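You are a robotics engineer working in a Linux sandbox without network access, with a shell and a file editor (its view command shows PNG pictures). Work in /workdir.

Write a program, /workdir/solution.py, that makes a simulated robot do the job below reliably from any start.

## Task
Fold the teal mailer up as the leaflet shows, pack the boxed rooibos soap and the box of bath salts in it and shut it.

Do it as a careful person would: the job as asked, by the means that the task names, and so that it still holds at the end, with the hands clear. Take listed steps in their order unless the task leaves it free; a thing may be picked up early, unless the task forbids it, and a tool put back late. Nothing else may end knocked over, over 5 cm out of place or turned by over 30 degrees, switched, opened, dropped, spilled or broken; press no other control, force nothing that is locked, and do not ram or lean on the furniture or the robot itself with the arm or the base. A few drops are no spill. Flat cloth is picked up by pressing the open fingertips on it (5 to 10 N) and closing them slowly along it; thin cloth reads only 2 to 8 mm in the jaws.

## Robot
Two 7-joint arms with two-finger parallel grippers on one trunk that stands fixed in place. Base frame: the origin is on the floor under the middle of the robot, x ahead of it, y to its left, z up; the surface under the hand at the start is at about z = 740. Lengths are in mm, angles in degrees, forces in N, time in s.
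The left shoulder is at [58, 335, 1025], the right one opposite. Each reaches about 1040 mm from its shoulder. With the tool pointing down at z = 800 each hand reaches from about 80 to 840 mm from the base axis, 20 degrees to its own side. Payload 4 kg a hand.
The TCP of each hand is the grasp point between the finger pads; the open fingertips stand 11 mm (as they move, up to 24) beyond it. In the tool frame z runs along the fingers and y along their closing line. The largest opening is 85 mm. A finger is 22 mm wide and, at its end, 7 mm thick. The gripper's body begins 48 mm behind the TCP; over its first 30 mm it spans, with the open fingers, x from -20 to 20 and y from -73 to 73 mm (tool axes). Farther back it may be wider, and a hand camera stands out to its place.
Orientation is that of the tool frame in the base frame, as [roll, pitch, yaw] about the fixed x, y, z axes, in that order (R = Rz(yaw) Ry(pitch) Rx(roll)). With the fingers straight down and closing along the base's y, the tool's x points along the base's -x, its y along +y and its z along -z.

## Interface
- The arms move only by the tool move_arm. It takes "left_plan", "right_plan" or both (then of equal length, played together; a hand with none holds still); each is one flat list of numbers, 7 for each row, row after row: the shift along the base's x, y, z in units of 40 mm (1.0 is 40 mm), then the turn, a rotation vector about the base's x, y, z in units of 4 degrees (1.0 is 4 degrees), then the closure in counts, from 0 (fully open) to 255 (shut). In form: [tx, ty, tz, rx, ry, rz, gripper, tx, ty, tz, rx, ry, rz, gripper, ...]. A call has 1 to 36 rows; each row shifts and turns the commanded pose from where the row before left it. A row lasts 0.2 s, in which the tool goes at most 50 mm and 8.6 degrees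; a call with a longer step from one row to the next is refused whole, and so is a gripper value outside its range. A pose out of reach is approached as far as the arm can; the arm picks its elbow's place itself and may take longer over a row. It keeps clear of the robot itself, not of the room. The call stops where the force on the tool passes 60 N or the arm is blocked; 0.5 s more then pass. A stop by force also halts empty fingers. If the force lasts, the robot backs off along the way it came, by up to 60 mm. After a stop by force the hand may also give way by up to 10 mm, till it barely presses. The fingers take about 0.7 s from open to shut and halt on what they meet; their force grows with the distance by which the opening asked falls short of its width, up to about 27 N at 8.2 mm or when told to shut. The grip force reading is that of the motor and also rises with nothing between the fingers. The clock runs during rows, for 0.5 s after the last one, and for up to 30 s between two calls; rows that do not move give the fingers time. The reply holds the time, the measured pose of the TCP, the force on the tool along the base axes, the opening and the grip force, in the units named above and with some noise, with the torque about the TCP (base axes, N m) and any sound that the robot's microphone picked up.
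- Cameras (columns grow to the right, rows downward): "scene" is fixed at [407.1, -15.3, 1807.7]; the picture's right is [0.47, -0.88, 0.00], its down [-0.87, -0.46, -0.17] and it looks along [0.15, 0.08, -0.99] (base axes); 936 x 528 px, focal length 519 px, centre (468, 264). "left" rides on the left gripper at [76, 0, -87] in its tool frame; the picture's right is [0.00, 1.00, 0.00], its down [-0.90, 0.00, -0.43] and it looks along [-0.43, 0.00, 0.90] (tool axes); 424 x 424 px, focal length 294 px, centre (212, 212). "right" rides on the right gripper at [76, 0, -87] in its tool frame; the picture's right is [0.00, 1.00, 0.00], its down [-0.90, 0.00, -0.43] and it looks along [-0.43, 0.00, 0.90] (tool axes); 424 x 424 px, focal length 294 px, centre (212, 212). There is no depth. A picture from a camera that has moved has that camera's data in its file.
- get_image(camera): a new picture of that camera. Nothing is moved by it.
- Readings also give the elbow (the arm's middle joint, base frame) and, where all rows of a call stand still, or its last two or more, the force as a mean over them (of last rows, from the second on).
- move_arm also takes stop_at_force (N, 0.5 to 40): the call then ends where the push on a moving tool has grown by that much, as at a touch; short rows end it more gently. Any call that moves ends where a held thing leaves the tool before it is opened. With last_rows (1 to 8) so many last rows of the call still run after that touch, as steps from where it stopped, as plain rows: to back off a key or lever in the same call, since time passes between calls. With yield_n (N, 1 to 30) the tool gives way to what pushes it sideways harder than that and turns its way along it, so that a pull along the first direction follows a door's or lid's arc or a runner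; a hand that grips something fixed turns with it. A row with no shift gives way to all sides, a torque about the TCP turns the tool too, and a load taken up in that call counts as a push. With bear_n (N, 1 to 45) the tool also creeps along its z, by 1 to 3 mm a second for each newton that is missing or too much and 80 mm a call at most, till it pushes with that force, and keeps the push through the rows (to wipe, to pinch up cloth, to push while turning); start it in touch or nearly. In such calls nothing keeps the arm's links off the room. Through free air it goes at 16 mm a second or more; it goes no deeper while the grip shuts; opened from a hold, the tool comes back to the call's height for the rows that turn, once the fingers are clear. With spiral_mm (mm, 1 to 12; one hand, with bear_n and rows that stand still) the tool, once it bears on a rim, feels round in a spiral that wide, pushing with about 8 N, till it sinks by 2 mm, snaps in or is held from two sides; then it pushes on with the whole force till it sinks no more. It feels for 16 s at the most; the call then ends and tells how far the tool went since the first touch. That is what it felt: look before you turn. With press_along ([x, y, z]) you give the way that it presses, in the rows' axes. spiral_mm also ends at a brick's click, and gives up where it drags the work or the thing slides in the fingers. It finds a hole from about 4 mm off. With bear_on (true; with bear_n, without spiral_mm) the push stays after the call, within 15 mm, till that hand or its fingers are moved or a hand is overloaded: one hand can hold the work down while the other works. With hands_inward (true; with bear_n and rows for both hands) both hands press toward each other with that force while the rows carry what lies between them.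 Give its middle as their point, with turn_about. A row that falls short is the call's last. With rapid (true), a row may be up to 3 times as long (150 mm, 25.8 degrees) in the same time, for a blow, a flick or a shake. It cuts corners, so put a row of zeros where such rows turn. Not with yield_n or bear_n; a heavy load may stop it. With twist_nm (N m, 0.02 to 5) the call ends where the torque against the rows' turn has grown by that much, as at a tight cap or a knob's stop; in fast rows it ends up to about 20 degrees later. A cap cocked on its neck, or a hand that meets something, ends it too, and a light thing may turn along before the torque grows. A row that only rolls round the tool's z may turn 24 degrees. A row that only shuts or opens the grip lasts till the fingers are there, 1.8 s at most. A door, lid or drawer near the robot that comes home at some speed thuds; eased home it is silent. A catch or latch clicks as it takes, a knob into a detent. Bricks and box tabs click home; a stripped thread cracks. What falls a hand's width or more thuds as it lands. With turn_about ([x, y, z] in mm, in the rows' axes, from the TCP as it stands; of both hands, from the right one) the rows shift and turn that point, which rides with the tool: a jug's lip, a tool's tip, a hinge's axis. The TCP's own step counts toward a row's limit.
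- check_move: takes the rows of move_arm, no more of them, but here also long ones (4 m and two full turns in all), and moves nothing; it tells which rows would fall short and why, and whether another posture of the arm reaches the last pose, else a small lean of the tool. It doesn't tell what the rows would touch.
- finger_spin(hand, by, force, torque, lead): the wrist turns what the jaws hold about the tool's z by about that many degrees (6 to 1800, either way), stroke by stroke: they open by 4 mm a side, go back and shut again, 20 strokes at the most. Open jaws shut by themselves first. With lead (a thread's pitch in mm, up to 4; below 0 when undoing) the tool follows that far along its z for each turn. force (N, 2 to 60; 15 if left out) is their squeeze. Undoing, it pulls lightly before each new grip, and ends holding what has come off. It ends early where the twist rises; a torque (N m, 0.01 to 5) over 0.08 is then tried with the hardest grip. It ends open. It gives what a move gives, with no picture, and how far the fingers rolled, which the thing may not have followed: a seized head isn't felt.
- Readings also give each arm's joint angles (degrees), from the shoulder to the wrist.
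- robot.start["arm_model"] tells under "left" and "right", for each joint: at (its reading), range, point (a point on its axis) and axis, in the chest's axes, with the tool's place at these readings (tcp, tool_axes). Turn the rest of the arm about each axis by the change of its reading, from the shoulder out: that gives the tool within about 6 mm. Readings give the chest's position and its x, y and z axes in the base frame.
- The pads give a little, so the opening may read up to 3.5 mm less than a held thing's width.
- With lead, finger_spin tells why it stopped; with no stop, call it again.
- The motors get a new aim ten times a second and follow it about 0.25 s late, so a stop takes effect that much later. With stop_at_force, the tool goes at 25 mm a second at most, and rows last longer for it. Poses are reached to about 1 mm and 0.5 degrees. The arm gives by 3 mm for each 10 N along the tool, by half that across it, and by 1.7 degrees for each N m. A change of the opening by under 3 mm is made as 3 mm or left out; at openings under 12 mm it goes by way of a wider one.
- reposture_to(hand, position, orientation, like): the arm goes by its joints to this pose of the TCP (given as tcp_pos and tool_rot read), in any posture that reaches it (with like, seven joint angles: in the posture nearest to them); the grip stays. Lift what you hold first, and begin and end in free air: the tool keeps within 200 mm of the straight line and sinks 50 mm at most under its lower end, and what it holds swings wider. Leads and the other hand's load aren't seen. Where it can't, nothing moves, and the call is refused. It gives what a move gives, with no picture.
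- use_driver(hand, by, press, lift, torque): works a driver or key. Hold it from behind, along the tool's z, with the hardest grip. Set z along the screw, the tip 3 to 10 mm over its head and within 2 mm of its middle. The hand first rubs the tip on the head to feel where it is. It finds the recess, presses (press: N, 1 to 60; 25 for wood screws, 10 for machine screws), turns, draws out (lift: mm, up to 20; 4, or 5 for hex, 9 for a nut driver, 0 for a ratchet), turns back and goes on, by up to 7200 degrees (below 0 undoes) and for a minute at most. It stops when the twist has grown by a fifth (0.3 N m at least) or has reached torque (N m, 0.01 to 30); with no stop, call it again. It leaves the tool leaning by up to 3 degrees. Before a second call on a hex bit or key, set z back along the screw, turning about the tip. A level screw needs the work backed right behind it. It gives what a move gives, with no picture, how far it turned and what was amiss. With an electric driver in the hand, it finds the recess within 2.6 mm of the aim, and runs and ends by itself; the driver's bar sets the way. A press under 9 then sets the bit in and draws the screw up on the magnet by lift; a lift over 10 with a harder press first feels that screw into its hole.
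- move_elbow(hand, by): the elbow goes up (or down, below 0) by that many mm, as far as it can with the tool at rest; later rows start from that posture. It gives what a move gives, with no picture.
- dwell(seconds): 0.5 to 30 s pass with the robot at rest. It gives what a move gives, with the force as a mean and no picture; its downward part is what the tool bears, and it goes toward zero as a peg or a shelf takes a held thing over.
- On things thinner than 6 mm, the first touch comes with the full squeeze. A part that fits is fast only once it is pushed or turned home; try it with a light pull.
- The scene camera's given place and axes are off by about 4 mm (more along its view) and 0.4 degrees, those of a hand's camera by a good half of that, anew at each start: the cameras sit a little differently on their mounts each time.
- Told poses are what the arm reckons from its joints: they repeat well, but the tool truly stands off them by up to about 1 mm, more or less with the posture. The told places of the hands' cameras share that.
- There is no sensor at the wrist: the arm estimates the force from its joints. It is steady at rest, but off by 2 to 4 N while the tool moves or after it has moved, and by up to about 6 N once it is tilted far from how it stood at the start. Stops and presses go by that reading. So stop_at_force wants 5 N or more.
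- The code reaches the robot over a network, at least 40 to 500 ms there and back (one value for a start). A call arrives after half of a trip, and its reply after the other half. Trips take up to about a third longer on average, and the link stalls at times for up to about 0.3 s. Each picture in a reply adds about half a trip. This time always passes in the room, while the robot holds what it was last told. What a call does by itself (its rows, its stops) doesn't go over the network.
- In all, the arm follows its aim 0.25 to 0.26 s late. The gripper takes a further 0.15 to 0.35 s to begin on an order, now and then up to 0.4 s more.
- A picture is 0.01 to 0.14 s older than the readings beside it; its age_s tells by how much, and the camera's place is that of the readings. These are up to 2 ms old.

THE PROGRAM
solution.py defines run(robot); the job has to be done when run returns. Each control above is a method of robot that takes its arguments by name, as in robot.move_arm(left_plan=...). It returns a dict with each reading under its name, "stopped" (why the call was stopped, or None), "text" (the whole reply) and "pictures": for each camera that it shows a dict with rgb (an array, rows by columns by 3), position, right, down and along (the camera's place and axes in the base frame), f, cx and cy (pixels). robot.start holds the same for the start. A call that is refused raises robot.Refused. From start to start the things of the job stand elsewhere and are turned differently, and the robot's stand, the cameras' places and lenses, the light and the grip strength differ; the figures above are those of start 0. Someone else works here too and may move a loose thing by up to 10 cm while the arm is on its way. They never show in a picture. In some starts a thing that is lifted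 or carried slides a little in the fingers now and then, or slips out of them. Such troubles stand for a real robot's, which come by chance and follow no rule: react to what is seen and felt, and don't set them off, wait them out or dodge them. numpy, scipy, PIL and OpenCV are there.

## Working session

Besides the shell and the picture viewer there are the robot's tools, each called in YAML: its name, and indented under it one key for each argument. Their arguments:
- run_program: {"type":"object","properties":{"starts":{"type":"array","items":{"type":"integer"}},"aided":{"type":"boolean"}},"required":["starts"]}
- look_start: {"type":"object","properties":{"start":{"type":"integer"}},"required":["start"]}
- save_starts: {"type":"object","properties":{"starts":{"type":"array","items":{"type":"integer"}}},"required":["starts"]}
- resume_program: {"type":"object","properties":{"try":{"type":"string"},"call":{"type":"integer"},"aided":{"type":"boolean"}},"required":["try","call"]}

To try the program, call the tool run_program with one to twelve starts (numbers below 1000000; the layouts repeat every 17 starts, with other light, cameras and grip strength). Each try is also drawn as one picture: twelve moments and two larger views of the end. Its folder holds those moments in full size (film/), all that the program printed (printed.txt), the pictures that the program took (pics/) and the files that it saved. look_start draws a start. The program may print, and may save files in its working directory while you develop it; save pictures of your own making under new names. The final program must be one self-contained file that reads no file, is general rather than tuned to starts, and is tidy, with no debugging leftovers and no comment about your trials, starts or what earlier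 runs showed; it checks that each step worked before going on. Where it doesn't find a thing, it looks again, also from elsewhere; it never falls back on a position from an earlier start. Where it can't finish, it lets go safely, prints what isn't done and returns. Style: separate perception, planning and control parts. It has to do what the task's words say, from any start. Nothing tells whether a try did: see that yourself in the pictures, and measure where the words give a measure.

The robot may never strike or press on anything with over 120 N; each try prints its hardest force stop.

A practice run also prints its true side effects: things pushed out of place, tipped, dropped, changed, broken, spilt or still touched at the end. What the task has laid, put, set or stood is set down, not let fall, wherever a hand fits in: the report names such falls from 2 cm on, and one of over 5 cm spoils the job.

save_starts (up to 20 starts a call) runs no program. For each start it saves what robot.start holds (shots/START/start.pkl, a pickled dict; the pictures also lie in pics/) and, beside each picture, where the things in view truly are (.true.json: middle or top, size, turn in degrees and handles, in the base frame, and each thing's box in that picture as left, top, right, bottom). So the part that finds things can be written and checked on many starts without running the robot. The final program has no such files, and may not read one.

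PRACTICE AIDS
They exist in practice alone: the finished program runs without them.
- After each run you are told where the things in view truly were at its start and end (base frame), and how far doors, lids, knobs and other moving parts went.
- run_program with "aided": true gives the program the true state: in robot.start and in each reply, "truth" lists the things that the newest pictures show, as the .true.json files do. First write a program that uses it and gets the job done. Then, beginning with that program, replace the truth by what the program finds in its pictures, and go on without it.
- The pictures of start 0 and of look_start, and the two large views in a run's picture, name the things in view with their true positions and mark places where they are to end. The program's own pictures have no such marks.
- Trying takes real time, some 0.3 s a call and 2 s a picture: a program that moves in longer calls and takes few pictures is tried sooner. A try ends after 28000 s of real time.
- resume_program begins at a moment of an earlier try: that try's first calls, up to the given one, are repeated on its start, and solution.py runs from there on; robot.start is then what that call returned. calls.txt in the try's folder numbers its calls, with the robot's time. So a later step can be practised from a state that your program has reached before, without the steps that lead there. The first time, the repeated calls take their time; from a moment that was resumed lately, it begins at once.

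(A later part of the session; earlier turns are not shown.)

run_program:
  starts: [2,10]
  aided: true

```text
start 2: the program crashed; ended at 360 s after 115 calls; force stops 0; side effects: gift salts is still touched; picture: runs/054_start2/film.png
truly, at the start (base frame, mm): teal mailer middle [593.0, 250.0, 741.0], turned -78.0 degrees; boxed rooibos soap middle [536.0, -72.0, 757.0], turned -121.0 degrees; teal mailer inside top [597.0, 251.0, 743.0], turned -78.0 degrees; box of bath salts middle [615.0, -119.0, 757.0], turned -121.0 degrees; toiletries board middle [576.0, -95.0, 744.0], turned -121.0 degrees; teal mailer left front ear middle [482.0, 351.0, 741.0], turned to -0.0 degrees (shut 90.0, open 0.0); teal mailer left wall top middle [560.0, 411.0, 741.0], turned to 0.0 degrees (shut 90.0, open 0.0); teal mailer left outer wall middle [567.0, 377.0, 741.0], turned to -0.0 degrees (shut 90.0, open 0.0); teal mailer left inner wall middle [554.0, 445.0, 741.0], turned to 0.0 degrees (shut 90.0, open 0.0); teal mailer front wall middle [505.0, 232.0, 741.0], turned to 0.0 degrees (shut 90.0, open 0.0); teal mailer left back ear middle [657.0, 386.0, 741.0], turned to 0.0 degrees (shut 90.0, open 0.0); teal mailer right inner wall middle [633.0, 55.0, 741.0], turned to 0.0 degrees (shut 90.0, open 0.0); teal mailer right wall top middle [627.0, 88.0, 741.0], turned to 0.0 degrees (shut 90.0, open 0.0); teal mailer right front ear middle [530.0, 113.0, 741.0], turned to -0.0 degrees (shut 90.0, open 0.0); teal mailer back wall middle [682.0, 268.0, 741.0], turned to -0.0 degrees (shut 90.0, open 0.0); teal mailer right outer wall middle [620.0, 123.0, 741.0], turned to -0.0 degrees (shut 90.0, open 0.0)
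truly, at the end (base frame, mm): teal mailer middle [559.0, 135.0, 741.0], turned -89.0 degrees; boxed rooibos soap middle [565.0, 166.0, 752.0], turned 1.0 degrees; box of bath salts middle [566.0, 105.0, 825.0], turned 1.0 degrees; teal mailer lid middle [624.0, 136.0, 862.0], turned to -4.8 degrees (shut 90.0, open 0.0); teal mailer right wall top middle [559.0, 40.0, 805.0], turned to 90.2 degrees (shut 90.0, open 0.0); teal mailer right inner wall middle [559.0, 44.0, 773.0], turned to 89.1 degrees (shut 90.0, open 0.0); teal mailer back wall middle [618.0, 136.0, 773.0], turned to 89.2 degrees (shut 90.0, open 0.0); teal mailer front wall middle [499.0, 135.0, 773.0], turned to 89.6 degrees (shut 90.0, open 0.0); teal mailer right outer wall middle [559.0, 37.0, 773.0], turned to 89.6 degrees (shut 90.0, open 0.0); teal mailer right back ear middle [593.0, 41.0, 772.0], turned to 89.5 degrees (shut 90.0, open 0.0); teal mailer right lid wing middle [626.0, 26.0, 862.0], turned to -1.3 degrees (shut 90.0, open 0.0); teal mailer right front ear middle [526.0, 40.0, 772.0], turned to 89.5 degrees (shut 90.0, open 0.0); teal mailer tuck flap middle [632.0, 136.0, 947.0], turned to 0.8 degrees (shut 90.0, open 0.0); teal mailer left wall top middle [558.0, 231.0, 804.0], turned to 92.4 degrees (shut 90.0, open 0.0); teal mailer left inner wall middle [558.0, 227.0, 773.0], turned to 87.0 degrees (shut 90.0, open 0.0); teal mailer left outer wall middle [558.0, 234.0, 773.0], turned to 89.6 degrees (shut 90.0, open 0.0)
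truly, parts that move: teal mailer left front ear turns from 90 (shut) to 0 (open) degrees: -0 at the start, -4.1 to 149 on the way, 89.5 at the end; teal mailer left wall top turns from 90 (shut) to 0 (open) degrees: 0 at the start, -1.4 to 93.3 on the way, 92.4 at the end; teal mailer left outer wall turns from 90 (shut) to 0 (open) degrees: -0 at the start, -0.3 to 90.5 on the way, 89.6 at the end; teal mailer left inner wall turns from 90 (shut) to 0 (open) degrees: 0 at the start, 0 to 123 on the way, 87 at the end; teal mailer front wall turns from 90 (shut) to 0 (open) degrees: 0 at the start, 0 to 137.2 on the way, 89.6 at the end; teal mailer left back ear turns from 90 (shut) to 0 (open) degrees: 0 at the start, -1.3 to 147.5 on the way, 89.5 at the end; teal mailer right inner wall turns from 90 (shut) to 0 (open) degrees: 0 at the start, 0 to 131.8 on the way, 89.1 at the end; teal mailer right wall top turns from 90 (shut) to 0 (open) degrees: 0 at the start, -1.1 to 92.7 on the way, 90.2 at the end
 ('salts', array([205. , -25.8,  46. ]), 89, 0)]
   fit_mailer ['s', 'l', 'r'] was [-0.9  6.5] 0.5 now [-1.1  6.9] 0.4 share 0.98 moved [-0.1  0.4] -0.0 0.9s
step over_mailer #113
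   #114 t=358.8 r [31.8 -4.9 83.8] e [-0.1 -1.3 -0.7] F [-0.8 -0.6 -2.1] w 45.6 [ 48  62  21  41 -16  81 145]
  see #115 bw=89 fw=90 liw=87 lwt=92 lid=-5 rbe=90 rfe=90 riw=89 row=90 rwt=90 [('soap', array([-29.6,  -0.4,  12. ]), 90, 0), ('salts', array([31.4, -0.1, 85. ]), 90, 4)]
Traceback (most recent call last):
  File "solution.py", line 1368, in run
    SPY=Spy(robot); spy_on(); _run(SPY)
                              ~~~~^^^^^
  File "solution.py", line 1265, in run
    stages[0][1]()
    ~~~~~~~~~~~~^^
  File "solution.py", line 1041, in <lambda>
    ('pack the soap', lambda: self.pack('soap', -30)), ('pack the bath salts', lambda: self.pack('salts', 32)),
                                                                                       ~~~~~~~~~^^^^^^^^^^^^^
  File "solution.py", line 1221, in pack
    return self.put(name, x)
           ~~~~~~~~^^^^^^^^^
  File "solution.py", line 1209, in put
    y = 2.5 - self.slid(name)
              ~~~~~~~~~^^^^^^
  File "solution.py", line 1200, in slid
    x, share = fit_held(self.look('right')[0], name, self.arms.tip('right') + rot.apply((GRIP_OFFSET, 0, -GRIP_HEIGHT)), rot)
               ~~~~~~~~^^^^^^^^^^^^^^^^^^^^^^^^^^^^^^^^^^^^^^^^^^^^^^^^^^^^^^^^^^^^^^^^^^^^^^^^^^^^^^^^^^^^^^^^^^^^^^^^^^^^^^
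  File "solution.py", line 1332, in w
    t=time.process_time(); r=f(*a,**k); print('  ',name,after(r,*a,**k),'%.1fs'%(time.process_time()-t)); return r
                             ~^^^^^^^^
  File "solution.py", line 418, in fit_held
    return align([view], [carton_mask(view, colour, shape((0, 0, 0)), 14)], shape, vec(8, 3, 4), (6, 3, 1.5))
  File "solution.py", line 306, in align
    slope = np.array([(gaps(x + d) - gap) / d.sum() for d in np.diag(np.minimum(spread, 1) * 0.2)]).T
                       ~~~~^^^^^^^
  File "solution.py", line 295, in gaps
    pixels, depth = view.project(np.vstack(shape(x, view))[keep])
                                 ~~~~~~~~~~~~~~~~~~~~~~~~~^^^^^^
IndexError: boolean index did not match indexed array along axis 0; size of axis is 352 but size of corresponding boolean axis is 348

start 10: the program crashed; ended at 307 s after 114 calls; force stops 0; side effects: gift salts is still touched; picture: runs/054_start10/film.png
truly, at the start (base frame, mm): teal mailer middle [509.0, 133.0, 741.0], turned -64.0 degrees; boxed rooibos soap middle [573.0, -301.0, 757.0], turned 93.0 degrees; teal mailer inside top [513.0, 135.0, 743.0], turned -64.0 degrees; box of bath salts middle [482.0, -305.0, 757.0], turned 93.0 degrees; toiletries board middle [527.0, -303.0, 744.0], turned 93.0 degrees; teal mailer front wall middle [428.0, 94.0, 741.0], turned to 0.0 degrees (shut 90.0, open 0.0); teal mailer left front ear middle [376.0, 204.0, 741.0], turned to -0.0 degrees (shut 90.0, open 0.0); teal mailer right inner wall middle [596.0, -46.0, 741.0], turned to 0.0 degrees (shut 90.0, open 0.0); teal mailer right front ear middle [482.0, -15.0, 741.0], turned to -0.0 degrees (shut 90.0, open 0.0); teal mailer left outer wall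 middle [453.0, 250.0, 741.0], turned to -0.0 degrees (shut 90.0, open 0.0); teal mailer right wall top middle [581.0, -15.0, 741.0], turned to 0.0 degrees (shut 90.0, open 0.0); teal mailer left wall top middle [438.0, 282.0, 741.0], turned to 0.0 degrees (shut 90.0, open 0.0); teal mailer back wall middle [591.0, 173.0, 741.0], turned to -0.0 degrees (shut 90.0, open 0.0); teal mailer right outer wall middle [566.0, 16.0, 741.0], turned to -0.0 degrees (shut 90.0, open 0.0); teal mailer left back ear middle [537.0, 281.0, 741.0], turned to 0.0 degrees (shut 90.0, open 0.0); teal mailer left inner wall middle [423.0, 313.0, 741.0], turned to 0.0 degrees (shut 90.0, open 0.0)
truly, at the end (base frame, mm): teal mailer middle [549.0, 128.0, 741.0], turned -89.0 degrees; boxed rooibos soap middle [552.0, 157.0, 752.0], turned -179.0 degrees; teal mailer inside top [553.0, 128.0, 743.0], turned -89.0 degrees; box of bath salts middle [551.0, 95.0, 826.0], turned -179.0 degrees; teal mailer right wall top middle [550.0, 32.0, 804.0], turned to 90.7 degrees (shut 90.0, open 0.0); teal mailer lid middle [615.0, 128.0, 862.0], turned to -5.3 degrees (shut 90.0, open 0.0); teal mailer right inner wall middle [550.0, 36.0, 773.0], turned to 88.6 degrees (shut 90.0, open 0.0); teal mailer front wall middle [489.0, 127.0, 773.0], turned to 89.1 degrees (shut 90.0, open 0.0); teal mailer right outer wall middle [550.0, 29.0, 773.0], turned to 89.6 degrees (shut 90.0, open 0.0); teal mailer right front ear middle [517.0, 32.0, 772.0], turned to 89.5 degrees (shut 90.0, open 0.0); teal mailer back wall middle [608.0, 128.0, 773.0], turned to 89.0 degrees (shut 90.0, open 0.0); teal mailer right back ear middle [583.0, 33.0, 772.0], turned to 89.5 degrees (shut 90.0, open 0.0); teal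 mailer right lid wing middle [617.0, 18.0, 862.0], turned to -1.4 degrees (shut 90.0, open 0.0); teal mailer tuck flap middle [624.0, 129.0, 946.0], turned to 0.9 degrees (shut 90.0, open 0.0); teal mailer left wall top middle [548.0, 223.0, 804.0], turned to 91.6 degrees (shut 90.0, open 0.0); teal mailer left inner wall middle [548.0, 219.0, 773.0], turned to 87.8 degrees (shut 90.0, open 0.0)
truly, parts that move: teal mailer front wall turns from 90 (shut) to 0 (open) degrees: 0 at the start, 0 to 137.7 on the way, 89.1 at the end; teal mailer left front ear turns from 90 (shut) to 0 (open) degrees: -0 at the start, -4.6 to 150.9 on the way, 89.5 at the end; teal mailer right inner wall turns from 90 (shut) to 0 (open) degrees: 0 at the start, 0 to 125.1 on the way, 88.6 at the end; teal mailer right front ear turns from 90 (shut) to 0 (open) degrees: -0 at the start, -4.6 to 146.4 on the way, 89.5 at the end; teal mailer left outer wall turns from 90 (shut) to 0 (open) degrees: -0 at the start, -0.1 to 90.5 on the way, 89.6 at the end; teal mailer right wall top turns from 90 (shut) to 0 (open) degrees: 0 at the start, -1.2 to 93.3 on the way, 90.7 at the end; teal mailer left wall top turns from 90 (shut) to 0 (open) degrees: 0 at the start, -1.7 to 92.7 on the way, 91.6 at the end; teal mailer back wall turns from 90 (shut) to 0 (open) degrees: -0 at the start, -0 to 134.5 on the way, 89 at the end
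salts', array([205.9, -24.6,  48. ]), -90, 0)]
   fit_mailer ['s', 'l', 'r'] was [ 0.3 -0.1] 0.5 now [ 0.1 -0.2] 0.5 share 0.92 moved [-0.2 -0.1] -0.0 1.0s
step over_mailer #112
   #113 t=307.0 r [32.4 -4.4 84.5] e [ 0.5 -0.9 -0.1] F [-0.8  0.1 -0.5] w 45.7 [ 38  60 -15  48  16  77 131]
  see #114 bw=89 fw=89 liw=88 lwt=92 lid=-5 rbe=90 rfe=90 riw=89 row=90 rwt=91 [('soap', array([-29.5,   3.7,  12. ]), -90, 0), ('salts', array([32.5,  1.6, 86. ]), -90, 4)]
Traceback (most recent call last):
  File "solution.py", line 1368, in run
    SPY=Spy(robot); spy_on(); _run(SPY)
                              ~~~~^^^^^
  File "solution.py", line 1265, in run
    stages[0][1]()
    ~~~~~~~~~~~~^^
  File "solution.py", line 1041, in <lambda>
    ('pack the soap', lambda: self.pack('soap', -30)), ('pack the bath salts', lambda: self.pack('salts', 32)),
                                                                                       ~~~~~~~~~^^^^^^^^^^^^^
  File "solution.py", line 1221, in pack
    return self.put(name, x)
           ~~~~~~~~^^^^^^^^^
  File "solution.py", line 1209, in put
    y = 2.5 - self.slid(name)
              ~~~~~~~~~^^^^^^
  File "solution.py", line 1200, in slid
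    x, share = fit_held(self.look('right')[0], name, self.arms.tip('right') + rot.apply((GRIP_OFFSET, 0, -GRIP_HEIGHT)), rot)
               ~~~~~~~~^^^^^^^^^^^^^^^^^^^^^^^^^^^^^^^^^^^^^^^^^^^^^^^^^^^^^^^^^^^^^^^^^^^^^^^^^^^^^^^^^^^^^^^^^^^^^^^^^^^^^^
  File "solution.py", line 1332, in w
    t=time.process_time(); r=f(*a,**k); print('  ',name,after(r,*a,**k),'%.1fs'%(time.process_time()-t)); return r
                             ~^^^^^^^^
  File "solution.py", line 418, in fit_held
    return align([view], [carton_mask(view, colour, shape((0, 0, 0)), 14)], shape, vec(8, 3, 4), (6, 3, 1.5))
  File "solution.py", line 306, in align
    slope = np.array([(gaps(x + d) - gap) / d.sum() for d in np.diag(np.minimum(spread, 1) * 0.2)]).T
                       ~~~~^^^^^^^
  File "solution.py", line 295, in gaps
    pixels, depth = view.project(np.vstack(shape(x, view))[keep])
                                 ~~~~~~~~~~~~~~~~~~~~~~~~~^^^^^^
IndexError: boolean index did not match indexed array along axis 0; size of axis is 352 but size of corresponding boolean axis is 356
```

```bash
cd /workdir && cut -c1-200 runs/054_start2/printed.txt | head -230
```

```text
step unwind #0
   reposture
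   #1 t=15.8 l [-240.2  500.   250.3] e [148.    6.8 -17.1] F [ 0.4 -1.3 -0.4] w 85.3 [-21  30 -52  87  24  75 147]
   search 0.91 0.2s
   search 0.63 0.1s
   find_board (array([576., -98.]), 60) 0.1s
   fit_mailer ['s', 'r', 'l'] was [-1.2 -5.3] 0.5 now [-0.6  1.6] 0.3 share 1.00 moved [0.7 7. ] -0.1 0.2s
step hover #1
   #2 t=19.9 l [-168.6   75.   109.4] e [-0.1  0.  -0.6] F [-0.2 -0.7 -0.7] w 0.0 [-20  47 -19  70  15  66  78]
   #2 t=19.9 r [168.5 -75.6 109.6] e [-0.1 -0.6 -0.4] F [ 1.1 -1.1 -1.4] w 0.0 [ 32  54 -17  54  14  74  56]
  see #5  []
   search 0.83 0.2s
   fit_mailer ['s', 'l', 'r'] was [ 2.7 -6.1] 0.5 now [1.9 1.3] 0.3 share 1.00 moved [-0.7  7.5] -0.1 0.2s
step drag #5
   #6 t=24.2 l [-168.2   75.2    0.1] e [0.3 0.2 1.6] F [-0.4 -2.8  5.3] w 0.0 [-19  56 -17  75  18  52  76]
   #6 t=24.2 r [167.8 -74.8  -0.4] e [-0.7  0.1  1.1] F [-0.1  0.7  3.3] w 0.0 [ 32  62 -15  60  16  60  54]
   #7 t=28.0 l [-173.8    7.7    0.2] e [-3.5  2.8  2.5] F [-6.   2.5  4.3] w 0.0 [-22  49 -19  92  22  42  82]
   #7 t=28.0 r [ 114.1 -188.    -0.4] e [2.1 0.1 0.3] F [5.2 1.4 3.1] w 0.0 [ 42  53 -12  79  13  49  32]
   #8 t=29.8 l [-168.9   75.2  110. ] e [-0.4  0.2 -0. ] F [-0.9 -1.4  0.7] w 0.0 [-25  41 -24  84  18  59  87]
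   #8 t=29.8 r [168.8 -75.  109.8] e [ 0.3 -0.  -0.2] F [-0.4  0.9 -0.8] w 0.0 [ 41  43 -14  77  11  61  33]
  see #11  []
   search 0.85 0.2s
   fit_mailer ['s', 'l', 'r'] was [ 0.6 -3.8] -0.1 now [1.1 0.4] 0.2 share 1.00 moved [0.5 4.3] 0.3 0.2s
   fit_mailer ['s', 'l', 'r'] was [0.3 0.2] -0.1 now [0.4 0.3] 0.0 share 1.00 moved [0.  0.1] 0.1 0.2s
step front_wall #11
   #12 t=36.6 l [ -59.9 -144.6   69.8] e [ 0.2  0.5 -0.2] F [-0.1 -0.7  1.5] w 0.0 [-34  29 -49 130  38  36 137]
   #12 t=36.6 r [59.8 25.1 94.5] e [-0.3  0.  -1. ] F [-0.5  0.8  1.2] w 0.0 [ 60  57  47  73 -74  65 -87]
   #13 t=38.6 r [59.6 25.3 95.2] e [-0.4  0.2 -0.3] F [0.3 0.7 0.8] w 0.0 [ 48  51  21  73 -54  51 -94]
  TXT 13 ['right hand out of reach, approached as far as the arm can: row 1']
   #14 t=41.1 l [ -30.3 -133.4   -1.1] e [-0.3  0.2  0.4] F [-0.1 -2.   1.3] w 0.0 [-16  38 -32 131  54  24 118]
   #14 t=41.1 r [-10.5  25.8   7.8] e [-5.4  5.7 26.9] F [ 0.4 -0.1 28.2] w 0.0 [ 50  63  17  64 -58  44 -95]
   #15 t=46.0 l [ -29.8 -118.5   39.3] e [ -1.6 -10.1   0.3] F [ -2.3 -15.4   8.7] w 0.0 [-24  36 -43 125  43  36 129]
   #15 t=46.0 r [-10.4  25.8   7.8] e [-4.9 14.9 30.4] F [-3.6 10.4 28.4] w 0.0 [ 50  62  16  66 -59  41 -93]
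   #16 t=50.7 l [-29.2 -34.   36.1] e [ 0.5 -2.1  2.5] F [ 0.5 -6.2  7. ] w 0.0 [-46  53 -57 111  36  40 154]
   #16 t=50.7 r [-10.3  25.8   7.7] e [-6.7  7.6 28.9] F [ 2.9  2.  30.8] w 0.0 [ 50  63  16  65 -58  43 -94]
   #17 t=57.6 l [-30.4 -75.4  82. ] e [-0.5 -0.4 -0.5] F [ 0.9 -0.7  1.4] w 0.0 [-53  46 -64 117  32  42 154]
   #17 t=57.6 r [121.    8.7 103.3] e [ 1.  -1.3 -0.4] F [-0.9  0.9  0.4] w 0.0 [  52   47   26   76  -44   56 -101]
  see #19 fw=78 []
   fold_seen front None 0.0s
   fit_mailer ['s', 'l'] was [-0.2  1.1] 0.1 now [-0.8  2. ] 0.1 share 1.00 moved [-0.6  0.9] -0.0 0.2s
step raise_lid #19
   #20 t=65.4 l [-29.7 312.7   2.1] e [ 0.3 -0.3  2.1] F [ 2.6 -2.   3.7] w 0.0 [ -5  76 -38  33  40  69 139]
   #20 t=65.4 r [ -4.7 -23.3  14.3] e [ 0.3 -1.3 -0.1] F [ 0.6 -0.4 -1.6] w 0.0 [ 42  58 -26  82  65  22  78]
   #21 t=68.1 l [-30.1 303.8   2. ] e [-0.9  3.6  3.5] F [-0.2  7.9  3. ] w 0.0 [ -7  73 -38  40  41  66 136]
   #21 t=68.1 r [ -4.  -22.9   6.4] e [-8.4 -1.5 24.8] F [-0.5 -3.1 29. ] w 0.0 [ 44  57 -20  85  69  16  71]
   #22 t=73.5 l [-29.5 312.1   5.4] e [ 0.5 -0.9  0.4] F [0.1 0.1 0.8] w 0.0 [ -5  75 -37  33  39  70 140]
   #23 t=79.4 l [-29.3 110.9 141.1] e [ 0.7 -0.8  0.7] F [ 0.5 -1.6  1.9] w 0.0 [-21  42 -44  87  36  57 122]
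step back_wall #23
   #24 t=84.1 l [-30.1 136.4   3.4] e [ 0.  -0.5  1.2] F [-0.6 -1.   4.9] w 0.0 [ 16  72  53  53 -57  93  24]
   #25 t=87.9 l [-30.5 143.7   3.9] e [-0.4 -0.3  0.1] F [-1.6 -1.2  1.1] w 0.0 [ 14  73  52  50 -56  94  23]
   #25 t=87.9 r [ -4.1 -22.7   6.4] e [-8.2 -0.6 24.6] F [-0.5 -2.7 28.9] w 0.0 [ 44  57 -20  85  68  16  72]
   #26 t=90.5 l [-30.   70.8  48.3] e [0.1 1.3 0.4] F [-2.7  3.1 -1.7] w 0.0 [ 17  68  54  57 -51 102  25]
   #27 t=92.4 l [-30.   31.2  33.8] e [-0.   1.5  5.3] F [-2.1  1.9  7.4] w 0.0 [ 18  70  54  62 -50 102  27]
   #28 t=100.0 l [-183.7  125.5   32.9] e [1.4 0.5 1.1] F [ 0.2 -2.3  3.1] w 0.0 [-14  74  44  49 -68 104  33]
  see #30 bw=73 fw=78 []
   fold_seen back None 0.0s
   fit_mailer ['s', 'l'] was [-0.8  2. ] 0.1 now [1.  0.4] 0.3 share 0.99 moved [ 1.8 -1.6] 0.2 0.2s
step ear #30
   #31 t=105.9 l [-67.7  36.5  26.3] e [-0.4 -0.1 -0.1] F [-0.  -4.1  2.1] w 0.0 [ -6  65  38  88 -69  93  47]
   #32 t=110.9 l [-185.9   25.1   23. ] e [-0.9  0.2 -0.5] F [ 0.6 -2.5  1.4] w 0.0 [-19  70  40  74 -65 101  48]
step ear #32
   #33 t=114.8 l [-68.7 -34.   24. ] e [-1.5  0.4  0. ] F [-1.3  0.6  1.6] w 0.0 [ -8  62  39 101 -66  90  59]
   #34 t=119.9 l [-185.8  -25.7   23.1] e [-0.8 -0.6 -0.4] F [ 0.3 -1.   1.9] w 0.0 [-20  67  42  84 -62  99  57]
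  see #36 bw=66 fw=73 lbe=84 lfe=85 []
   fold_seen left back ear None 0.0s
   fold_seen left front ear None 0.0s
   fit_mailer ['s', 'l'] was [1. 0.] 0.2 now [0.6 2.3] 0.0 share 1.00 moved [-0.3  2.3] -0.2 0.3s
step swap #36
   #37 t=127.1 l [-31.4  -2.9  92.9] e [-1.3  1.1 -0.5] F [-0.  -0.5  2.1] w 0.0 [ 34  52  74 106 -65  83 -29]
   #37 t=127.1 r [189.3 -11.6  98.8] e [-0.7 -1.7  0.1] F [ 1.5  0.6 -1.2] w 0.0 [ 23  40 -12  92 -22  37 -25]
   #38 t=129.7 l [-31.8  -2.6  92.7] e [-1.8  1.4 -0.7] F [-0.2 -0.5  1.3] w 0.0 [ 10  34  27 105 -40  56 -50]
  TXT 38 ['left hand out of reach, approached as far as the arm can: row 1']
   #39 t=131.6 l [-30.8  -3.4   5.5] e [-1.1  5.1 17.3] F [ 1.2 -4.8 37.9] w 0.0 [  5  43  20 109 -49  44 -39]
step ear #39
   #40 t=136.4 r [67.6 36.2 26.8] e [ 0.3 -0.6  0.3] F [ 1.3 -0.8  1.2] w 0.0 [  9  67 -36  84 -43  20  -6]
   #41 t=141.5 r [185.6  23.6  23.2] e [ 0.6 -1.4 -0.3] F [-1.4  1.7 -0.1] w 0.0 [ -7  66 -41  96 -41  19   4]
step ear #41
   #42 t=145.3 r [ 67.6 -34.9  23.6] e [ 0.4 -0.6 -0.4] F [2.5 1.5 0.1] w 0.0 [  5  68 -47  97 -47   5   3]
   #43 t=150.4 r [186.2 -26.   23. ] e [ 1.3 -1.  -0.5] F [-0.8  1.8 -0.3] w 0.0 [-11  67 -48 106 -42   9   8]
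  see #45 bw=66 fw=74 lbe=84 lfe=85 rbe=85 rfe=83 []
   fold_seen right back ear None 0.0s
   fold_seen right front ear None 0.0s
   fit_mailer ['s', 'r'] was [0.6 2.4] 0.0 now [0.  0.2] -0.2 share 0.95 moved [-0.6 -2.2] -0.2 0.3s
step crease_side #45
   #46 t=156.0 r [251.8  -3.2  -0.4] e [ 0.9 -0.2  1.8] F [ 0.4 -0.5  5. ] w 0.0 [ 62  58  46  85 -46  57 -94]
   #47 t=160.7 l [-30.2  -1.    5.4] e [-5.1  6.1 16.7] F [-4.5 -3.9 36.2] w 0.0 [  6  43  20 109 -49  43 -40]
   #47 t=160.7 r [213.4  -3.5  54.2] e [5.5 2.  4.4] F [8.9 0.4 9.8] w 0.0 [  67   64   53   61  -34   81 -114]
   #48 t=162.4 l [-30.3  -1.    5.6] e [ 0.5  5.1 16.8] F [ 2.1 -4.6 36.4] w 0.0 [  5  44  20 109 -49  44 -39]
   #48 t=162.4 r [260.5  -3.8  40.1] e [-0.2 -0.9  0.3] F [-0.8  0.2  0.5] w 0.0 [  65   57   51   80  -39   66 -100]
step pinch_side #48
   #49 t=169.0 r [191.  -28.6  34. ] e [-2.6 -0.6  1.8] F [-7.5  1.9 -1.1] w 3.2 [  6  52 -28 106 -58  19  34]
step raise_side #49
   #50 t=172.4 r [162.7 -28.5  42.3] e [-2.7 -2.   2.3] F [-3.8 -2.4  3. ] w 2.8 [ 62  59  32  61 -22  73 -35]
   #51 t=178.4 r [ 97.8 -28.3 111.3] e [ 2.7 -0.5  0.4] F [ -1.4   0.6 -11. ] w 3.2 [ 59  70  32  20 -20 104 -47]
   #52 t=181.9 r [157.6 -29.2 136.9] e [ 2.5 -1.1  1.3] F [-1.6 -0.2 -0.1] w 49.6 [ 59  45  29  71 -26  67 -27]
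  see #54 bw=66 fw=74 lbe=84 lfe=85 rbe=85 rfe=83 riw=40 row=42 []
   fold_seen right outer None 0.0s
   fit_mailer ['s', 'r'] was [0.  0.5] 0.0 now [-0.7  0.5] -0.1 share 0.96 moved [-0.7  0. ] -0.1 0.4s
step clamp_ears #54
   #55 t=187.5 l [-99.4   1.1  69.7] e [-0.4  1.1  0.6] F [-1.4  0.5  0.8] w 68.7 [ 20  37  35 106 -29  46 -59]
   #56 t=196.3 l [-99.8  -0.5  47.3] e [-1.1  1.4  2.6] F [-1.3 -0.   6. ] w 17.2 [ 19  39  34 107 -31  43 -58]
step roll_side #56
   #57 t=202.2 r [109.6   6.1  72. ] e [ 2.8 -0.6  1.3] F [0.6 0.4 1.4] w 80.4 [ 16  57 -34 116   0 -40  -6]
   #58 t=204.2 r [81.3 17.3 61.9] e [ 2.6 -1.1  1.2] F [ 0.6 -0.9  1.4] w 47.6 [ 52  47  -3 106 -40 -22   0]
   #59 t=208.6 r [90.6 23.9 39.9] e [-4.  -1.2 11.8] F [-3.5 -0.  14.2] w 16.0 [ 97  75  72  86 -57  36 -26]
   #60 t=210.6 l [-99.1  -1.   69.6] e [-0.4  1.  -0. ] F [-1.2 -1.3 -0.3] w 15.5 [ 20  36  36 106 -28  46 -60]
step press_side #60
   #61 t=214.1 r [96.9 20.7 16.2] e [-4.8  3.6 34. ] F [ 3.1 -1.2 48.7] w 9.7 [ 97  77  71  87 -59  34 -25]
  TXT 61 ['heard: click, click']
step leave_side #61
   #62 t=216.4 r [96.4 24.  30. ] e [ 1.9 -0.9 -0.1] F [ 0.5 -1.2 -2.3] w 25.2 [ 97  76  72  86 -56  36 -27]
step slide #62
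   #63 t=218.5 l [-140.6  -19.7  100.2] e [-0.6  0.2  0.2] F [-0.4 -0.9 -0.5] w 0.0 [ 17  32  38 107 -25  50 -56]
   #63 t=218.5 r [96.6 24.  31.8] e [ 1.6 -1.2  0. ] F [ 0.6 -1.1 -1.1] w 9.7 [ 97  76  72  86 -56  36 -27]
   #64 t=223.0 l [-280.5   -2.2  129.7] e [-0.5  0.8 -0.2] F [-1.5 -2.4 -0.4] w 84.8 [ 12  37  37  93 -26  58 -57]
   #64 t=223.0 r [ 97.2 -21.2  95.1] e [ 2.7 -1.2  0. ] F [-0.1 -0.8 -0.4] w 25.6 [ 96  58  68 107 -61  23  -3]
  see #67 bw=91 fw=90 lid=-5 riw=89 row=90 rwt=90 []
   fit_mailer ['s', 'l', 'r'] was [ -2.6 -13.9] -0.6 now [0.4 4.7] 0.1 share 0.91 moved [ 2.7 18.7] 0.7 0.8s
step hold_right #67
   #68 t=229.3 r [ 32.  -13.7  93.2] e [ 2.  -1.8 -0.2] F [1.7 0.1 1.7] w 0.0 [ 61  61  63  72 -71  77 -86]
   #69 t=232.0 r [ 31.9 -13.3  93.6] e [ 1.9 -1.4  0.2] F [-0.4  0.4 -0.7] w 0.0 [  42   49   16   71  -33   56 -104]
  TXT 69 ['right hand out of reach, approached as far as the arm can: row 1']
   #70 t=234.0 r [ 31.9 -12.9   5.7] e [-2.6  4.8 25.4] F [ 0.8 -2.4 32.2] w 0.0 [ 40  55  12  76 -37  44 -97]
step crease_side #70
   #71 t=236.3 l [-251.6   -2.8   -0.2] e [-0.6  0.3  2. ] F [-0.6 -2.2  5.9] w 0.0 [ 12  49  31  96 -33  45 -57]
   #72 t=241.0 l [-211.8   -2.6   54.4] e [-5.3  2.7  5.3] F [-9.9  0.5  9.5] w 0.0 [ 35  48  46  94 -23  50 -76]
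   #72 t=241.0 r [ 31.9 -13.    5.7] e [ 1.4  6.9 23.7] F [ 5.2 -0.6 30.9] w 0.0 [ 40  55  12  76 -37  44 -98]
   #73 t=242.6 l [-261.5   -2.4   39.8] e [-0.6  0.4  0.2] F [-1.  -2.   1.1] w 0.0 [ 19  46  38  95 -28  48 -62]
   #73 t=242.6 r [ 31.9 -12.9   5.8] e [-4.6  5.6 25. ] F [-0.2 -1.4 32. ] w 0.0 [ 40  55  12  76 -38  44 -96]
step pinch_side #73
   #74 t=249.1 l [-192.4  -27.8   33.4] e [1.3 0.1 1.2] F [ 3.7 -3.2  2. ] w 3.2 [-33  54 -13  92 -32  57  45]
step raise_side #74
   #75 t=252.4 l [-166.6  -26.3   41.9] e [-0.6  0.7  1.7] F [-0.3 -1.   0. ] w 4.3 [20 41 17 98 -5 43 -4]
   #76 t=257.7 l [-96.4 -28.  110.4] e [-1.1 -0.4 -0.3] F [-2.2 -1.5 -8.3] w 2.8 [ 35  39  22  89   1  59 -17]
   #77 t=261.1 l [-156.   -27.6  136.2] e [-0.8  0.3  0.4] F [ 0.5 -1.9  1.5] w 50.4 [  9  31  12  94 -13  56   8]
  see #79 bw=89 fw=90 lfe=85 liw=42 low=42 lid=-5 riw=89 row=90 rwt=90 []
   fold_seen left outer None 0.0s
   fit_mailer ['s', 'l'] was [0.1 4.7] 0.1 now [2.4 4.1] 0.5 share 0.89 moved [ 2.3 -0.6] 0.4 0.5s
step roll_side #79
   #80 t=267.6 l [-108.7    7.2   71.4] e [-1.8  0.4  0.6] F [ 2.1 -0.9  3.9] w 80.4 [-59  72 -60 118 -30   3  79]
   #81 t=269.3 l [-79.9  18.6  61. ] e [-1.3  0.   0.3] F [ 1.1 -2.8  1.7] w 47.2 [-44  64 -62 128 -32 -31  62]
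   #82 t=273.0 l [-96.6  27.1  35.9] e [-1.5  1.8  7.7] F [-0.6 -3.1 14.4] w 10.4 [-18  58 -54 128 -50 -61  52]
step press_side #82
   #83 t=276.1 l [-97.4  25.9  17.6] e [ 0.5  8.4 28.5] F [-1.   0.9 53. ] w 9.9 [-17  61 -52 128 -48 -63  50]
  TXT 83 ['heard: click, click']
step leave_side #83
   #84 t=278.3 l [-95.7  25.4  29.9] e [-1.2  0.3 -0.2] F [ 3.5 -2.1 -1.1] w 25.2 [-18  59 -54 128 -50 -61  52]
step clear_hands #84
   #85 t=284.1 l [-281.2  -19.7  219.6] e [-1.2  0.4 -0.4] F [ 0.8 -2.3  0.3] w 0.0 [ -74   63  -97   97 -133  -65  161]
   #85 t=284.1 r [201.8 -22.1 129.7] e [ 1.8 -2.2 -0.2] F [-1.5  0.4 -1.4] w 0.0 [ 24  37   3  83 -13  56 -34]
   reposture
   #86 t=296.7 l [-300.6   20.4  200. ] e [-29.   47.9 -25.1] F [ 1.1 -1.8  1.9] w 0.0 [-52  60 -42  59 -11  90 -68]
step look_down #86
   #87 t=300.9 r [235.    7.1 197.4] e [ 3.6 -1.4  0.2] F [-1.5  0.6 -1.2] w 77.6 [ -5  57 -72  67  53  89 123]
  see #88 lbe=90 lfe=90 liw=87 low=90 lwt=92 lid=-5 row=90 rwt=90 [('soap', array([204.7, -31. ,  17. ]), -32, 0), ('salts', array([253.2,  47.1,  17. ]), -32, 0)]
   search 0.85 0.1s
   find_carton soap [540. -70.] err [-3.8  2.4] 1.0 0.1s
step over_carton #88
   #89 t=304.4 r [200.1 -25.6 115. ] e [ 2.4 -1.7 -0.1] F [-2.2 -0.3  0.2] w 85.3 [35 42 12 80 -9 59 38]
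  see #90 bw=89 fw=90 lbe=90 low=90 lwt=92 lid=-5 row=90 rwt=90 [('soap', array([204.7, -31. ,  17. ]), -32, 0), ('salts', array([253.2,  47.1,  17. ]), -32, 0)]
   search 0.90 0.1s
   find_carton soap [536. -74.] err [1.7 1. ] 1.0 0.1s
   fit_carton soap foot 8.0 err [-0.1  0.6] 0.0 share 0.98 0.0s
   fit_carton soap foot 0 err [0.2 1.5] 2.0 share 0.59 0.0s
step feel_down #90
   #91 t=306.6 r [201.9 -29.7  32.7] e [ 2.1 -2.4 -0.4] F [-0.4 -0.3 -0.1] w 74.3 [ 34  48  10  85 -10  49  38]
   #92 t=309.8 r [201.6 -29.4   7.6] e [ 1.8 -2.1 11.5] F [-1.1 -0.4  1.6] w 74.3 [ 34  50  10  85 -10  45  38]
  TXT 92 ["stopped in row 12 (right hand): the force on the tool changed by as much as was asked; the commanded pose now lies on the row's line, as far along as the tool got"]
step grasp #92
   #93 t=311.7 r [200.  -27.2  15.6] e [ 0.1  0.1 -0.2] F [ 0.5  0.6 -1.3] w 51.9 [ 34  49  10  84 -10  48  38]
step bring #93
   #94 t=316.1 r [205.1 -30.   46.6] e [ 0.1 -0.  -0.1] F [-0.2  0.9 -1.3] w 51.9 [ 15  48 -23  84  21  52 137]
  see #97 bw=89 fw=90 lid=-5 rbe=90 rfe=90 riw=89 row=90 rwt=90 [('soap', array([204.8, -25. ,  48. ]), 90, 0), ('salts', array([253.2,  47.1,  17. ]), -32, 0)]
   fit_mailer ['s', 'l', 'r'] was [2.1 4.8] 0.6 now [-0.9  7.1] 0.3 share 0.99 moved [-3.   2.3] -0.4 0.9s
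step over_mailer #97
   #98 t=322.3 r [-28.9  -3.9  85.3] e [ 1.  -0.4  0.6] F [-1.4 -1.5  0.5] w 51.9 [ 38  66 -22  35  18  78 131]
  see #99 bw=89 fw=90 lfe=90 liw=87 low=90 lwt=92 lid=-5 riw=89 row=90 rwt=90 [('soap', array([-28.7,   1. ,  87. ]), 90, 4), ('salts', array([255.8,  46.5,  17. ]), -32, 0)]
   fit_held [ 0.9 -0.7 -1.2] share 1.00 true (array([-1.1, -0.1, -1.8]), 4) 0.1s
step lower #99
   #100 t=329.4 r [-29.7  -5.   12.3] e [ 0.2 -0.6  7.6] F [-0.5  0.7  3.3] w 51.9 [ 37  70 -22  40  19  70 130]
  TXT 100 ["stopped in row 28 (right hand): the force on the tool changed by as much as was asked; the commanded pose now lies on the row's line, as far along as the tool got"]
step back_out #100
   #101 t=332.5 r [-29.6  -4.   99.5] e [ 0.4  0.5 -0.6] F [-0.5 -1.5 -0.1] w 56.4 [ 38  66 -23  33  18  81 131]
step leave_mailer #101
   #102 t=334.6 r [200.2 -24.8 109.1] e [ 0.3  0.2 -1. ] F [-1.4 -0.3 -2. ] w 85.3 [ 15  45 -25  78  20  61 137]
step look_down #102
   #103 t=336.1 r [234.    7.9 200. ] e [-0.3  0.1 -0.1] F [-0.4  0.2 -2.7] w 85.3 [ 11  42 -27  67  18  75 144]
  see #104 low=90 lwt=92 lid=-5 rbe=90 rfe=90 riw=89 row=90 rwt=90 [('soap', array([-29.7,  -0. ,  12. ]), 90, 0), ('salts', array([255.8,  46.5,  17. ]), -32, 0)]
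   search 0.90 0.1s
   find_carton salts [ 620. -118.] err [-3.4  3.8] 1.0 0.1s
step over_carton #104
   #105 t=340.4 r [248.6  54.5 115.1] e [-1.1 -0.2  0. ] F [ 0.7  0.2 -0.7] w 85.3 [ 46  58  58  67 -47  78  67]
  see #106 bw=89 lwt=92 lid=-5 rbe=90 rfe=90 riw=89 row=90 rwt=90 [('soap', array([-29.7,  -0. ,  12. ]), 90, 0), ('salts', array([255.8,  46.5,  17. ]), -32, 0)]
   search 0.88 0.1s
   find_carton salts [ 616. -122.] err [2.1 2.4] 1.0 0.1s
   fit_carton salts foot 8.0 err [1.2 0.1] -0.4 share 1.00 0.0s
   fit_carton salts foot 0 err [2.8 0.2] -0.8 share 0.86 0.0s
step feel_down #106
   #107 t=342.5 r [251.6  49.   32.7] e [-0.2 -0.1 -0.5] F [-1.1  0.8  0.9] w 68.5 [ 46  63  55  72 -51  70  69]
   #108 t=345.8 r [251.3  49.4   7.8] e [-0.6  0.2 11.6] F [-0.3 -1.8  1.8] w 68.5 [ 45  65  53  73 -52  67  70]
  TXT 108 ["stopped in row 12 (right hand): the force on the tool changed by as much as was asked; the commanded pose now lies on the row's line, as far along as the tool got"]
step grasp #108
   #109 t=348.4 r [251.9  48.7  15.9] e [ 0.1 -0.7  0.1] F [-0.4  0.9  0.7] w 45.6 [ 46  63  54  73 -51  67  70]
step bring #109
   #110 t=352.9 r [205.  -30.3  45.2] e [ 0.1 -0.2 -1.3] F [-0.4  0.5  0. ] w 45.6 [ 41  47  22  84 -20  53 168]
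  see #113 bw=89 fw=90 lid=-5 rbe=90 rfe=90 riw=89 row=90 rwt=90 [('soap', array([-29.7,  -0. ,  12. ]), 90, 0), ('salts', array([205. , -25.8,  46. ]), 89, 0)]
   fit_mailer ['s', 'l', 'r'] was [-0.9  6.5] 0.5 now [-1.1  6.9] 0.4 share 0.98 moved [-0.1  0.4] -0.0 0.9s
step over_mailer #113
   #114 t=358.8 r [31.8 -4.9 83.8] e [-0.1 -1.3 -0.7] F [-0.8 -0.6 -2.1] w 45.6 [ 48  62  21  41 -16  81 145]
  see #115 bw=89 fw=90 liw=87 lwt=92 lid=-5 rbe=90 rfe=90 riw=89 row=90 rwt=90 [('soap', array([-29.6,  -0.4,  12. ]), 90, 0), ('salts', array([31.4, -0.1, 85. ]), 90, 4)]
Traceback (most recent call last):
  File "solution.py", line 1368, in run
    SPY=Spy(robot); spy_on(); _run(SPY)
                              ~~~~^^^^^
  File "solution.py", line 1265, in run
    stages[0][1]()
    ~~~~~~~~~~~~^^
  File "solution.py", line 1041, in <lambda>
    ('pack the soap', lambda: self.pack('soap', -30)), ('pack the bath salts', lambda: self.pack('salts', 32)),
                                                                                       ~~~~~~~~~^^^^^^^^^^^^^
  File "solution.py", line 1221, in pack
    return self.put(name, x)
           ~~~~~~~~^^^^^^^^^
  File "solution.py", line 1209, in put
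    y = 2.5 - self.slid(name)
              ~~~~~~~~~^^^^^^
```

```bash
cd /workdir && grep -v "^   #" runs/054_start10/printed.txt | cut -c1-200 | head -120
```

```text
step unwind #0
   search 0.89 0.2s
   search 0.70 0.1s
   find_board (array([ 528., -306.]), 92) 0.1s
   fit_mailer ['s', 'r', 'l'] was [0.6 2.7] 1.3 now [1.7 2. ] 0.2 share 1.00 moved [ 1.2 -0.7] -1.0 0.2s
step hover #0
  see #4  []
   search 0.74 0.2s
   fit_mailer ['s', 'l', 'r'] was [0.6 2.7] 1.3 now [-1.8 -1.3] 0.4 share 1.00 moved [-2.5 -3.9] -0.9 0.2s
step drag #4
  see #10  []
   search 0.83 0.2s
   fit_mailer ['s', 'l', 'r'] was [-3.2  2.4] -0.2 now [-2.5 -1.1] 0.4 share 1.00 moved [ 0.8 -3.5] 0.6 0.2s
   fit_mailer ['s', 'l', 'r'] was [ 0.8 -0.6] -0.2 now [-0.1 -0.8] 0.1 share 1.00 moved [-0.9 -0.3] 0.3 0.2s
step front_wall #10
  TXT 12 ['right hand out of reach, approached as far as the arm can: row 1']
  see #18 fw=78 []
   fold_seen front None 0.0s
   fit_mailer ['s', 'l'] was [-0.7 -1.2] 0.3 now [1.3 0.9] 0.3 share 1.00 moved [2.  2.1] 0.0 0.2s
step raise_lid #18
step back_wall #22
  see #29 bw=73 fw=78 []
   fold_seen back None 0.0s
   fit_mailer ['s', 'l'] was [1.5 0.8] 0.2 now [-0.2 -3.6] 0.3 share 1.00 moved [-1.8 -4.4] 0.1 0.2s
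step ear #29
step ear #31
  see #35 bw=68 fw=72 lbe=82 lfe=86 []
   fold_seen left back ear None 0.0s
   fold_seen left front ear None 0.0s
   fit_mailer ['s', 'l'] was [-0.2 -3.6] 0.4 now [ 0.9 -0.9] 0.5 share 0.98 moved [1.1 2.7] 0.1 0.3s
step swap #35
  TXT 37 ['left hand out of reach, approached as far as the arm can: row 1']
step ear #38
step ear #40
  see #44 bw=66 fw=72 lbe=82 lfe=86 rbe=83 rfe=83 []
   fold_seen right back ear None 0.0s
   fold_seen right front ear None 0.0s
   fit_mailer ['s', 'r'] was [ 0.5 -1. ] 0.5 now [ 1.5 -0.1] 0.5 share 1.00 moved [1.  0.9] 0.0 0.3s
step crease_side #44
step pinch_side #47
step raise_side #48
  see #53 bw=65 fw=72 lbe=82 lfe=86 rbe=83 rfe=83 riw=40 row=41 []
   fold_seen right outer None 0.0s
   fit_mailer ['s', 'r'] was [1.5 0. ] 0.4 now [-0.4 -0.2] 0.4 share 0.98 moved [-1.9 -0.2] -0.1 0.4s
step clamp_ears #53
step roll_side #55
step press_side #59
  TXT 60 ['heard: click, click']
step leave_side #60
step slide #61
  see #66 bw=90 fw=88 lid=-5 rfe=90 riw=88 row=90 rwt=91 []
   fit_mailer ['s', 'l', 'r'] was [-1.3 -4.1] -0.4 now [2.7 0.7] 0.6 share 0.94 moved [4.  4.8] 1.0 0.7s
step hold_right #66
  TXT 68 ['right hand out of reach, approached as far as the arm can: row 1']
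step crease_side #69
step pinch_side #72
step raise_side #73
  see #78 bw=88 fw=88 lfe=86 liw=39 low=42 lid=-5 rfe=90 riw=89 row=90 rwt=91 []
   fold_seen left outer None 0.0s
   fit_mailer ['s', 'l'] was [2.4 0.8] 0.4 now [ 1.7 -1.1] 0.5 share 0.96 moved [-0.7 -2. ] 0.1 0.5s
step roll_side #78
step press_side #81
  TXT 82 ['heard: click, click']
step leave_side #82
step clear_hands #83
   reposture
step look_down #85
  see #87 bw=89 lbe=90 lfe=90 liw=88 low=90 lwt=92 lid=-5 [('soap', array([428.1,  16.9,  17. ]), 182, 0), ('salts', array([430.3, -74.2,  17. ]), 182, 0)]
   search 0.81 0.0s
   find_carton soap [ 572. -302.] err [-0.9  1.1] 2.0 0.1s
step over_carton #87
  see #89 lbe=90 lfe=90 liw=88 low=90 lwt=92 lid=-5 riw=89 rwt=91 [('soap', array([428.1,  16.9,  17. ]), 182, 0), ('salts', array([430.3, -74.2,  17. ]), 182, 0)]
   search 0.91 0.1s
   find_carton soap [ 572. -302.] err [-0.9  1.1] 2.0 0.1s
   fit_carton soap foot 8.0 err [0.5 0. ] -0.0 share 1.00 0.0s
   fit_carton soap foot 0 err [-0.1  1.9] -0.2 share 0.56 0.0s
step feel_down #89
  TXT 91 ["stopped in row 13 (right hand): the force on the tool changed by as much as was asked; the commanded pose now lies on the row's line, as far along as the tool got"]
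step grasp #91
step bring #92
  see #96 bw=89 fw=89 lwt=92 lid=-5 rbe=90 rfe=90 riw=89 row=90 rwt=91 [('soap', array([205.3, -23.8,  48. ]), -90, 0), ('salts', array([430.3, -74.2,  17. ]), 182, 0)]
   fit_mailer ['s', 'l', 'r'] was [ 0.9 -1.2] 0.6 now [ 0.3 -0.1] 0.5 share 0.93 moved [-0.6  1. ] -0.1 0.9s
step over_mailer #96
  see #98 bw=89 fw=89 lfe=90 liw=88 low=90 lwt=92 lid=-5 riw=89 row=90 rwt=91 [('soap', array([-29.7,   2.7,  86. ]), -90, 4), ('salts', array([431. , -74.6,  17. ]), 182, 0)]
   fit_held [-0.9 -0.5  0.1] share 1.00 true (array([ 0.8, -0.7, -2.4]), 4) 0.1s
step lower #98
  TXT 99 ["stopped in row 28 (right hand): the force on the tool changed by as much as was asked; the commanded pose now lies on the row's line, as far along as the tool got"]
step back_out #99
step leave_mailer #100
step look_down #101
  see #103 bw=89 fw=89 low=90 lwt=92 lid=-5 row=90 rwt=91 [('soap', array([-29.6,   3.7,  12. ]), -90, 0), ('salts', array([431. , -74.6,  17. ]), 182, 0)]
   search 0.89 0.1s
   find_carton salts [ 480. -306.] err [-0.9  2. ] 2.0 0.1s
step over_carton #103
  see #105 low=90 lwt=92 lid=-5 rfe=90 riw=89 row=90 rwt=91 [('soap', array([-29.6,   3.7,  12. ]), -90, 0), ('salts', array([431. , -74.6,  17. ]), 182, 0)]
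   search 0.88 0.1s
   find_carton salts [ 480. -306.] err [-0.9  2. ] 2.0 0.1s
   fit_carton salts foot 8.0 err [-0.6  0.3] 0.0 share 1.00 0.0s
   fit_carton salts foot 0 err [-1.6  0.4] -0.3 share 0.86 0.0s
step feel_down #105
  TXT 107 ["stopped in row 12 (right hand): the force on the tool changed by as much as was asked; the commanded pose now lies on the row's line, as far along as the tool got"]
step grasp #107
step bring #108
  see #112 bw=89 fw=89 lid=-5 rbe=90 rfe=90 riw=89 row=90 rwt=91 [('soap', array([-29.6,   3.7,  12. ]), -90, 0), ('salts', array([205.9, -24.6,  48. ]), -90, 0)]
   fit_mailer ['s', 'l', 'r'] was [ 0.3 -0.1] 0.5 now [ 0.1 -0.2] 0.5 share 0.92 moved [-0.2 -0.1] -0.0 1.0s
step over_mailer #112
  see #114 bw=89 fw=89 liw=88 lwt=92 lid=-5 rbe=90 rfe=90 riw=89 row=90 rwt=91 [('soap', array([-29.5,   3.7,  12. ]), -90, 0), ('salts', array([32.5,  1.6, 86. ]), -90, 4)]
Traceback (most recent call last):
  File "solution.py", line 1368, in run
    SPY=Spy(robot); spy_on(); _run(SPY)
                              ~~~~^^^^^
  File "solution.py", line 1265, in run
    stages[0][1]()
    ~~~~~~~~~~~~^^
  File "solution.py", line 1041, in <lambda>
    ('pack the soap', lambda: self.pack('soap', -30)), ('pack the bath salts', lambda: self.pack('salts', 32)),
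```

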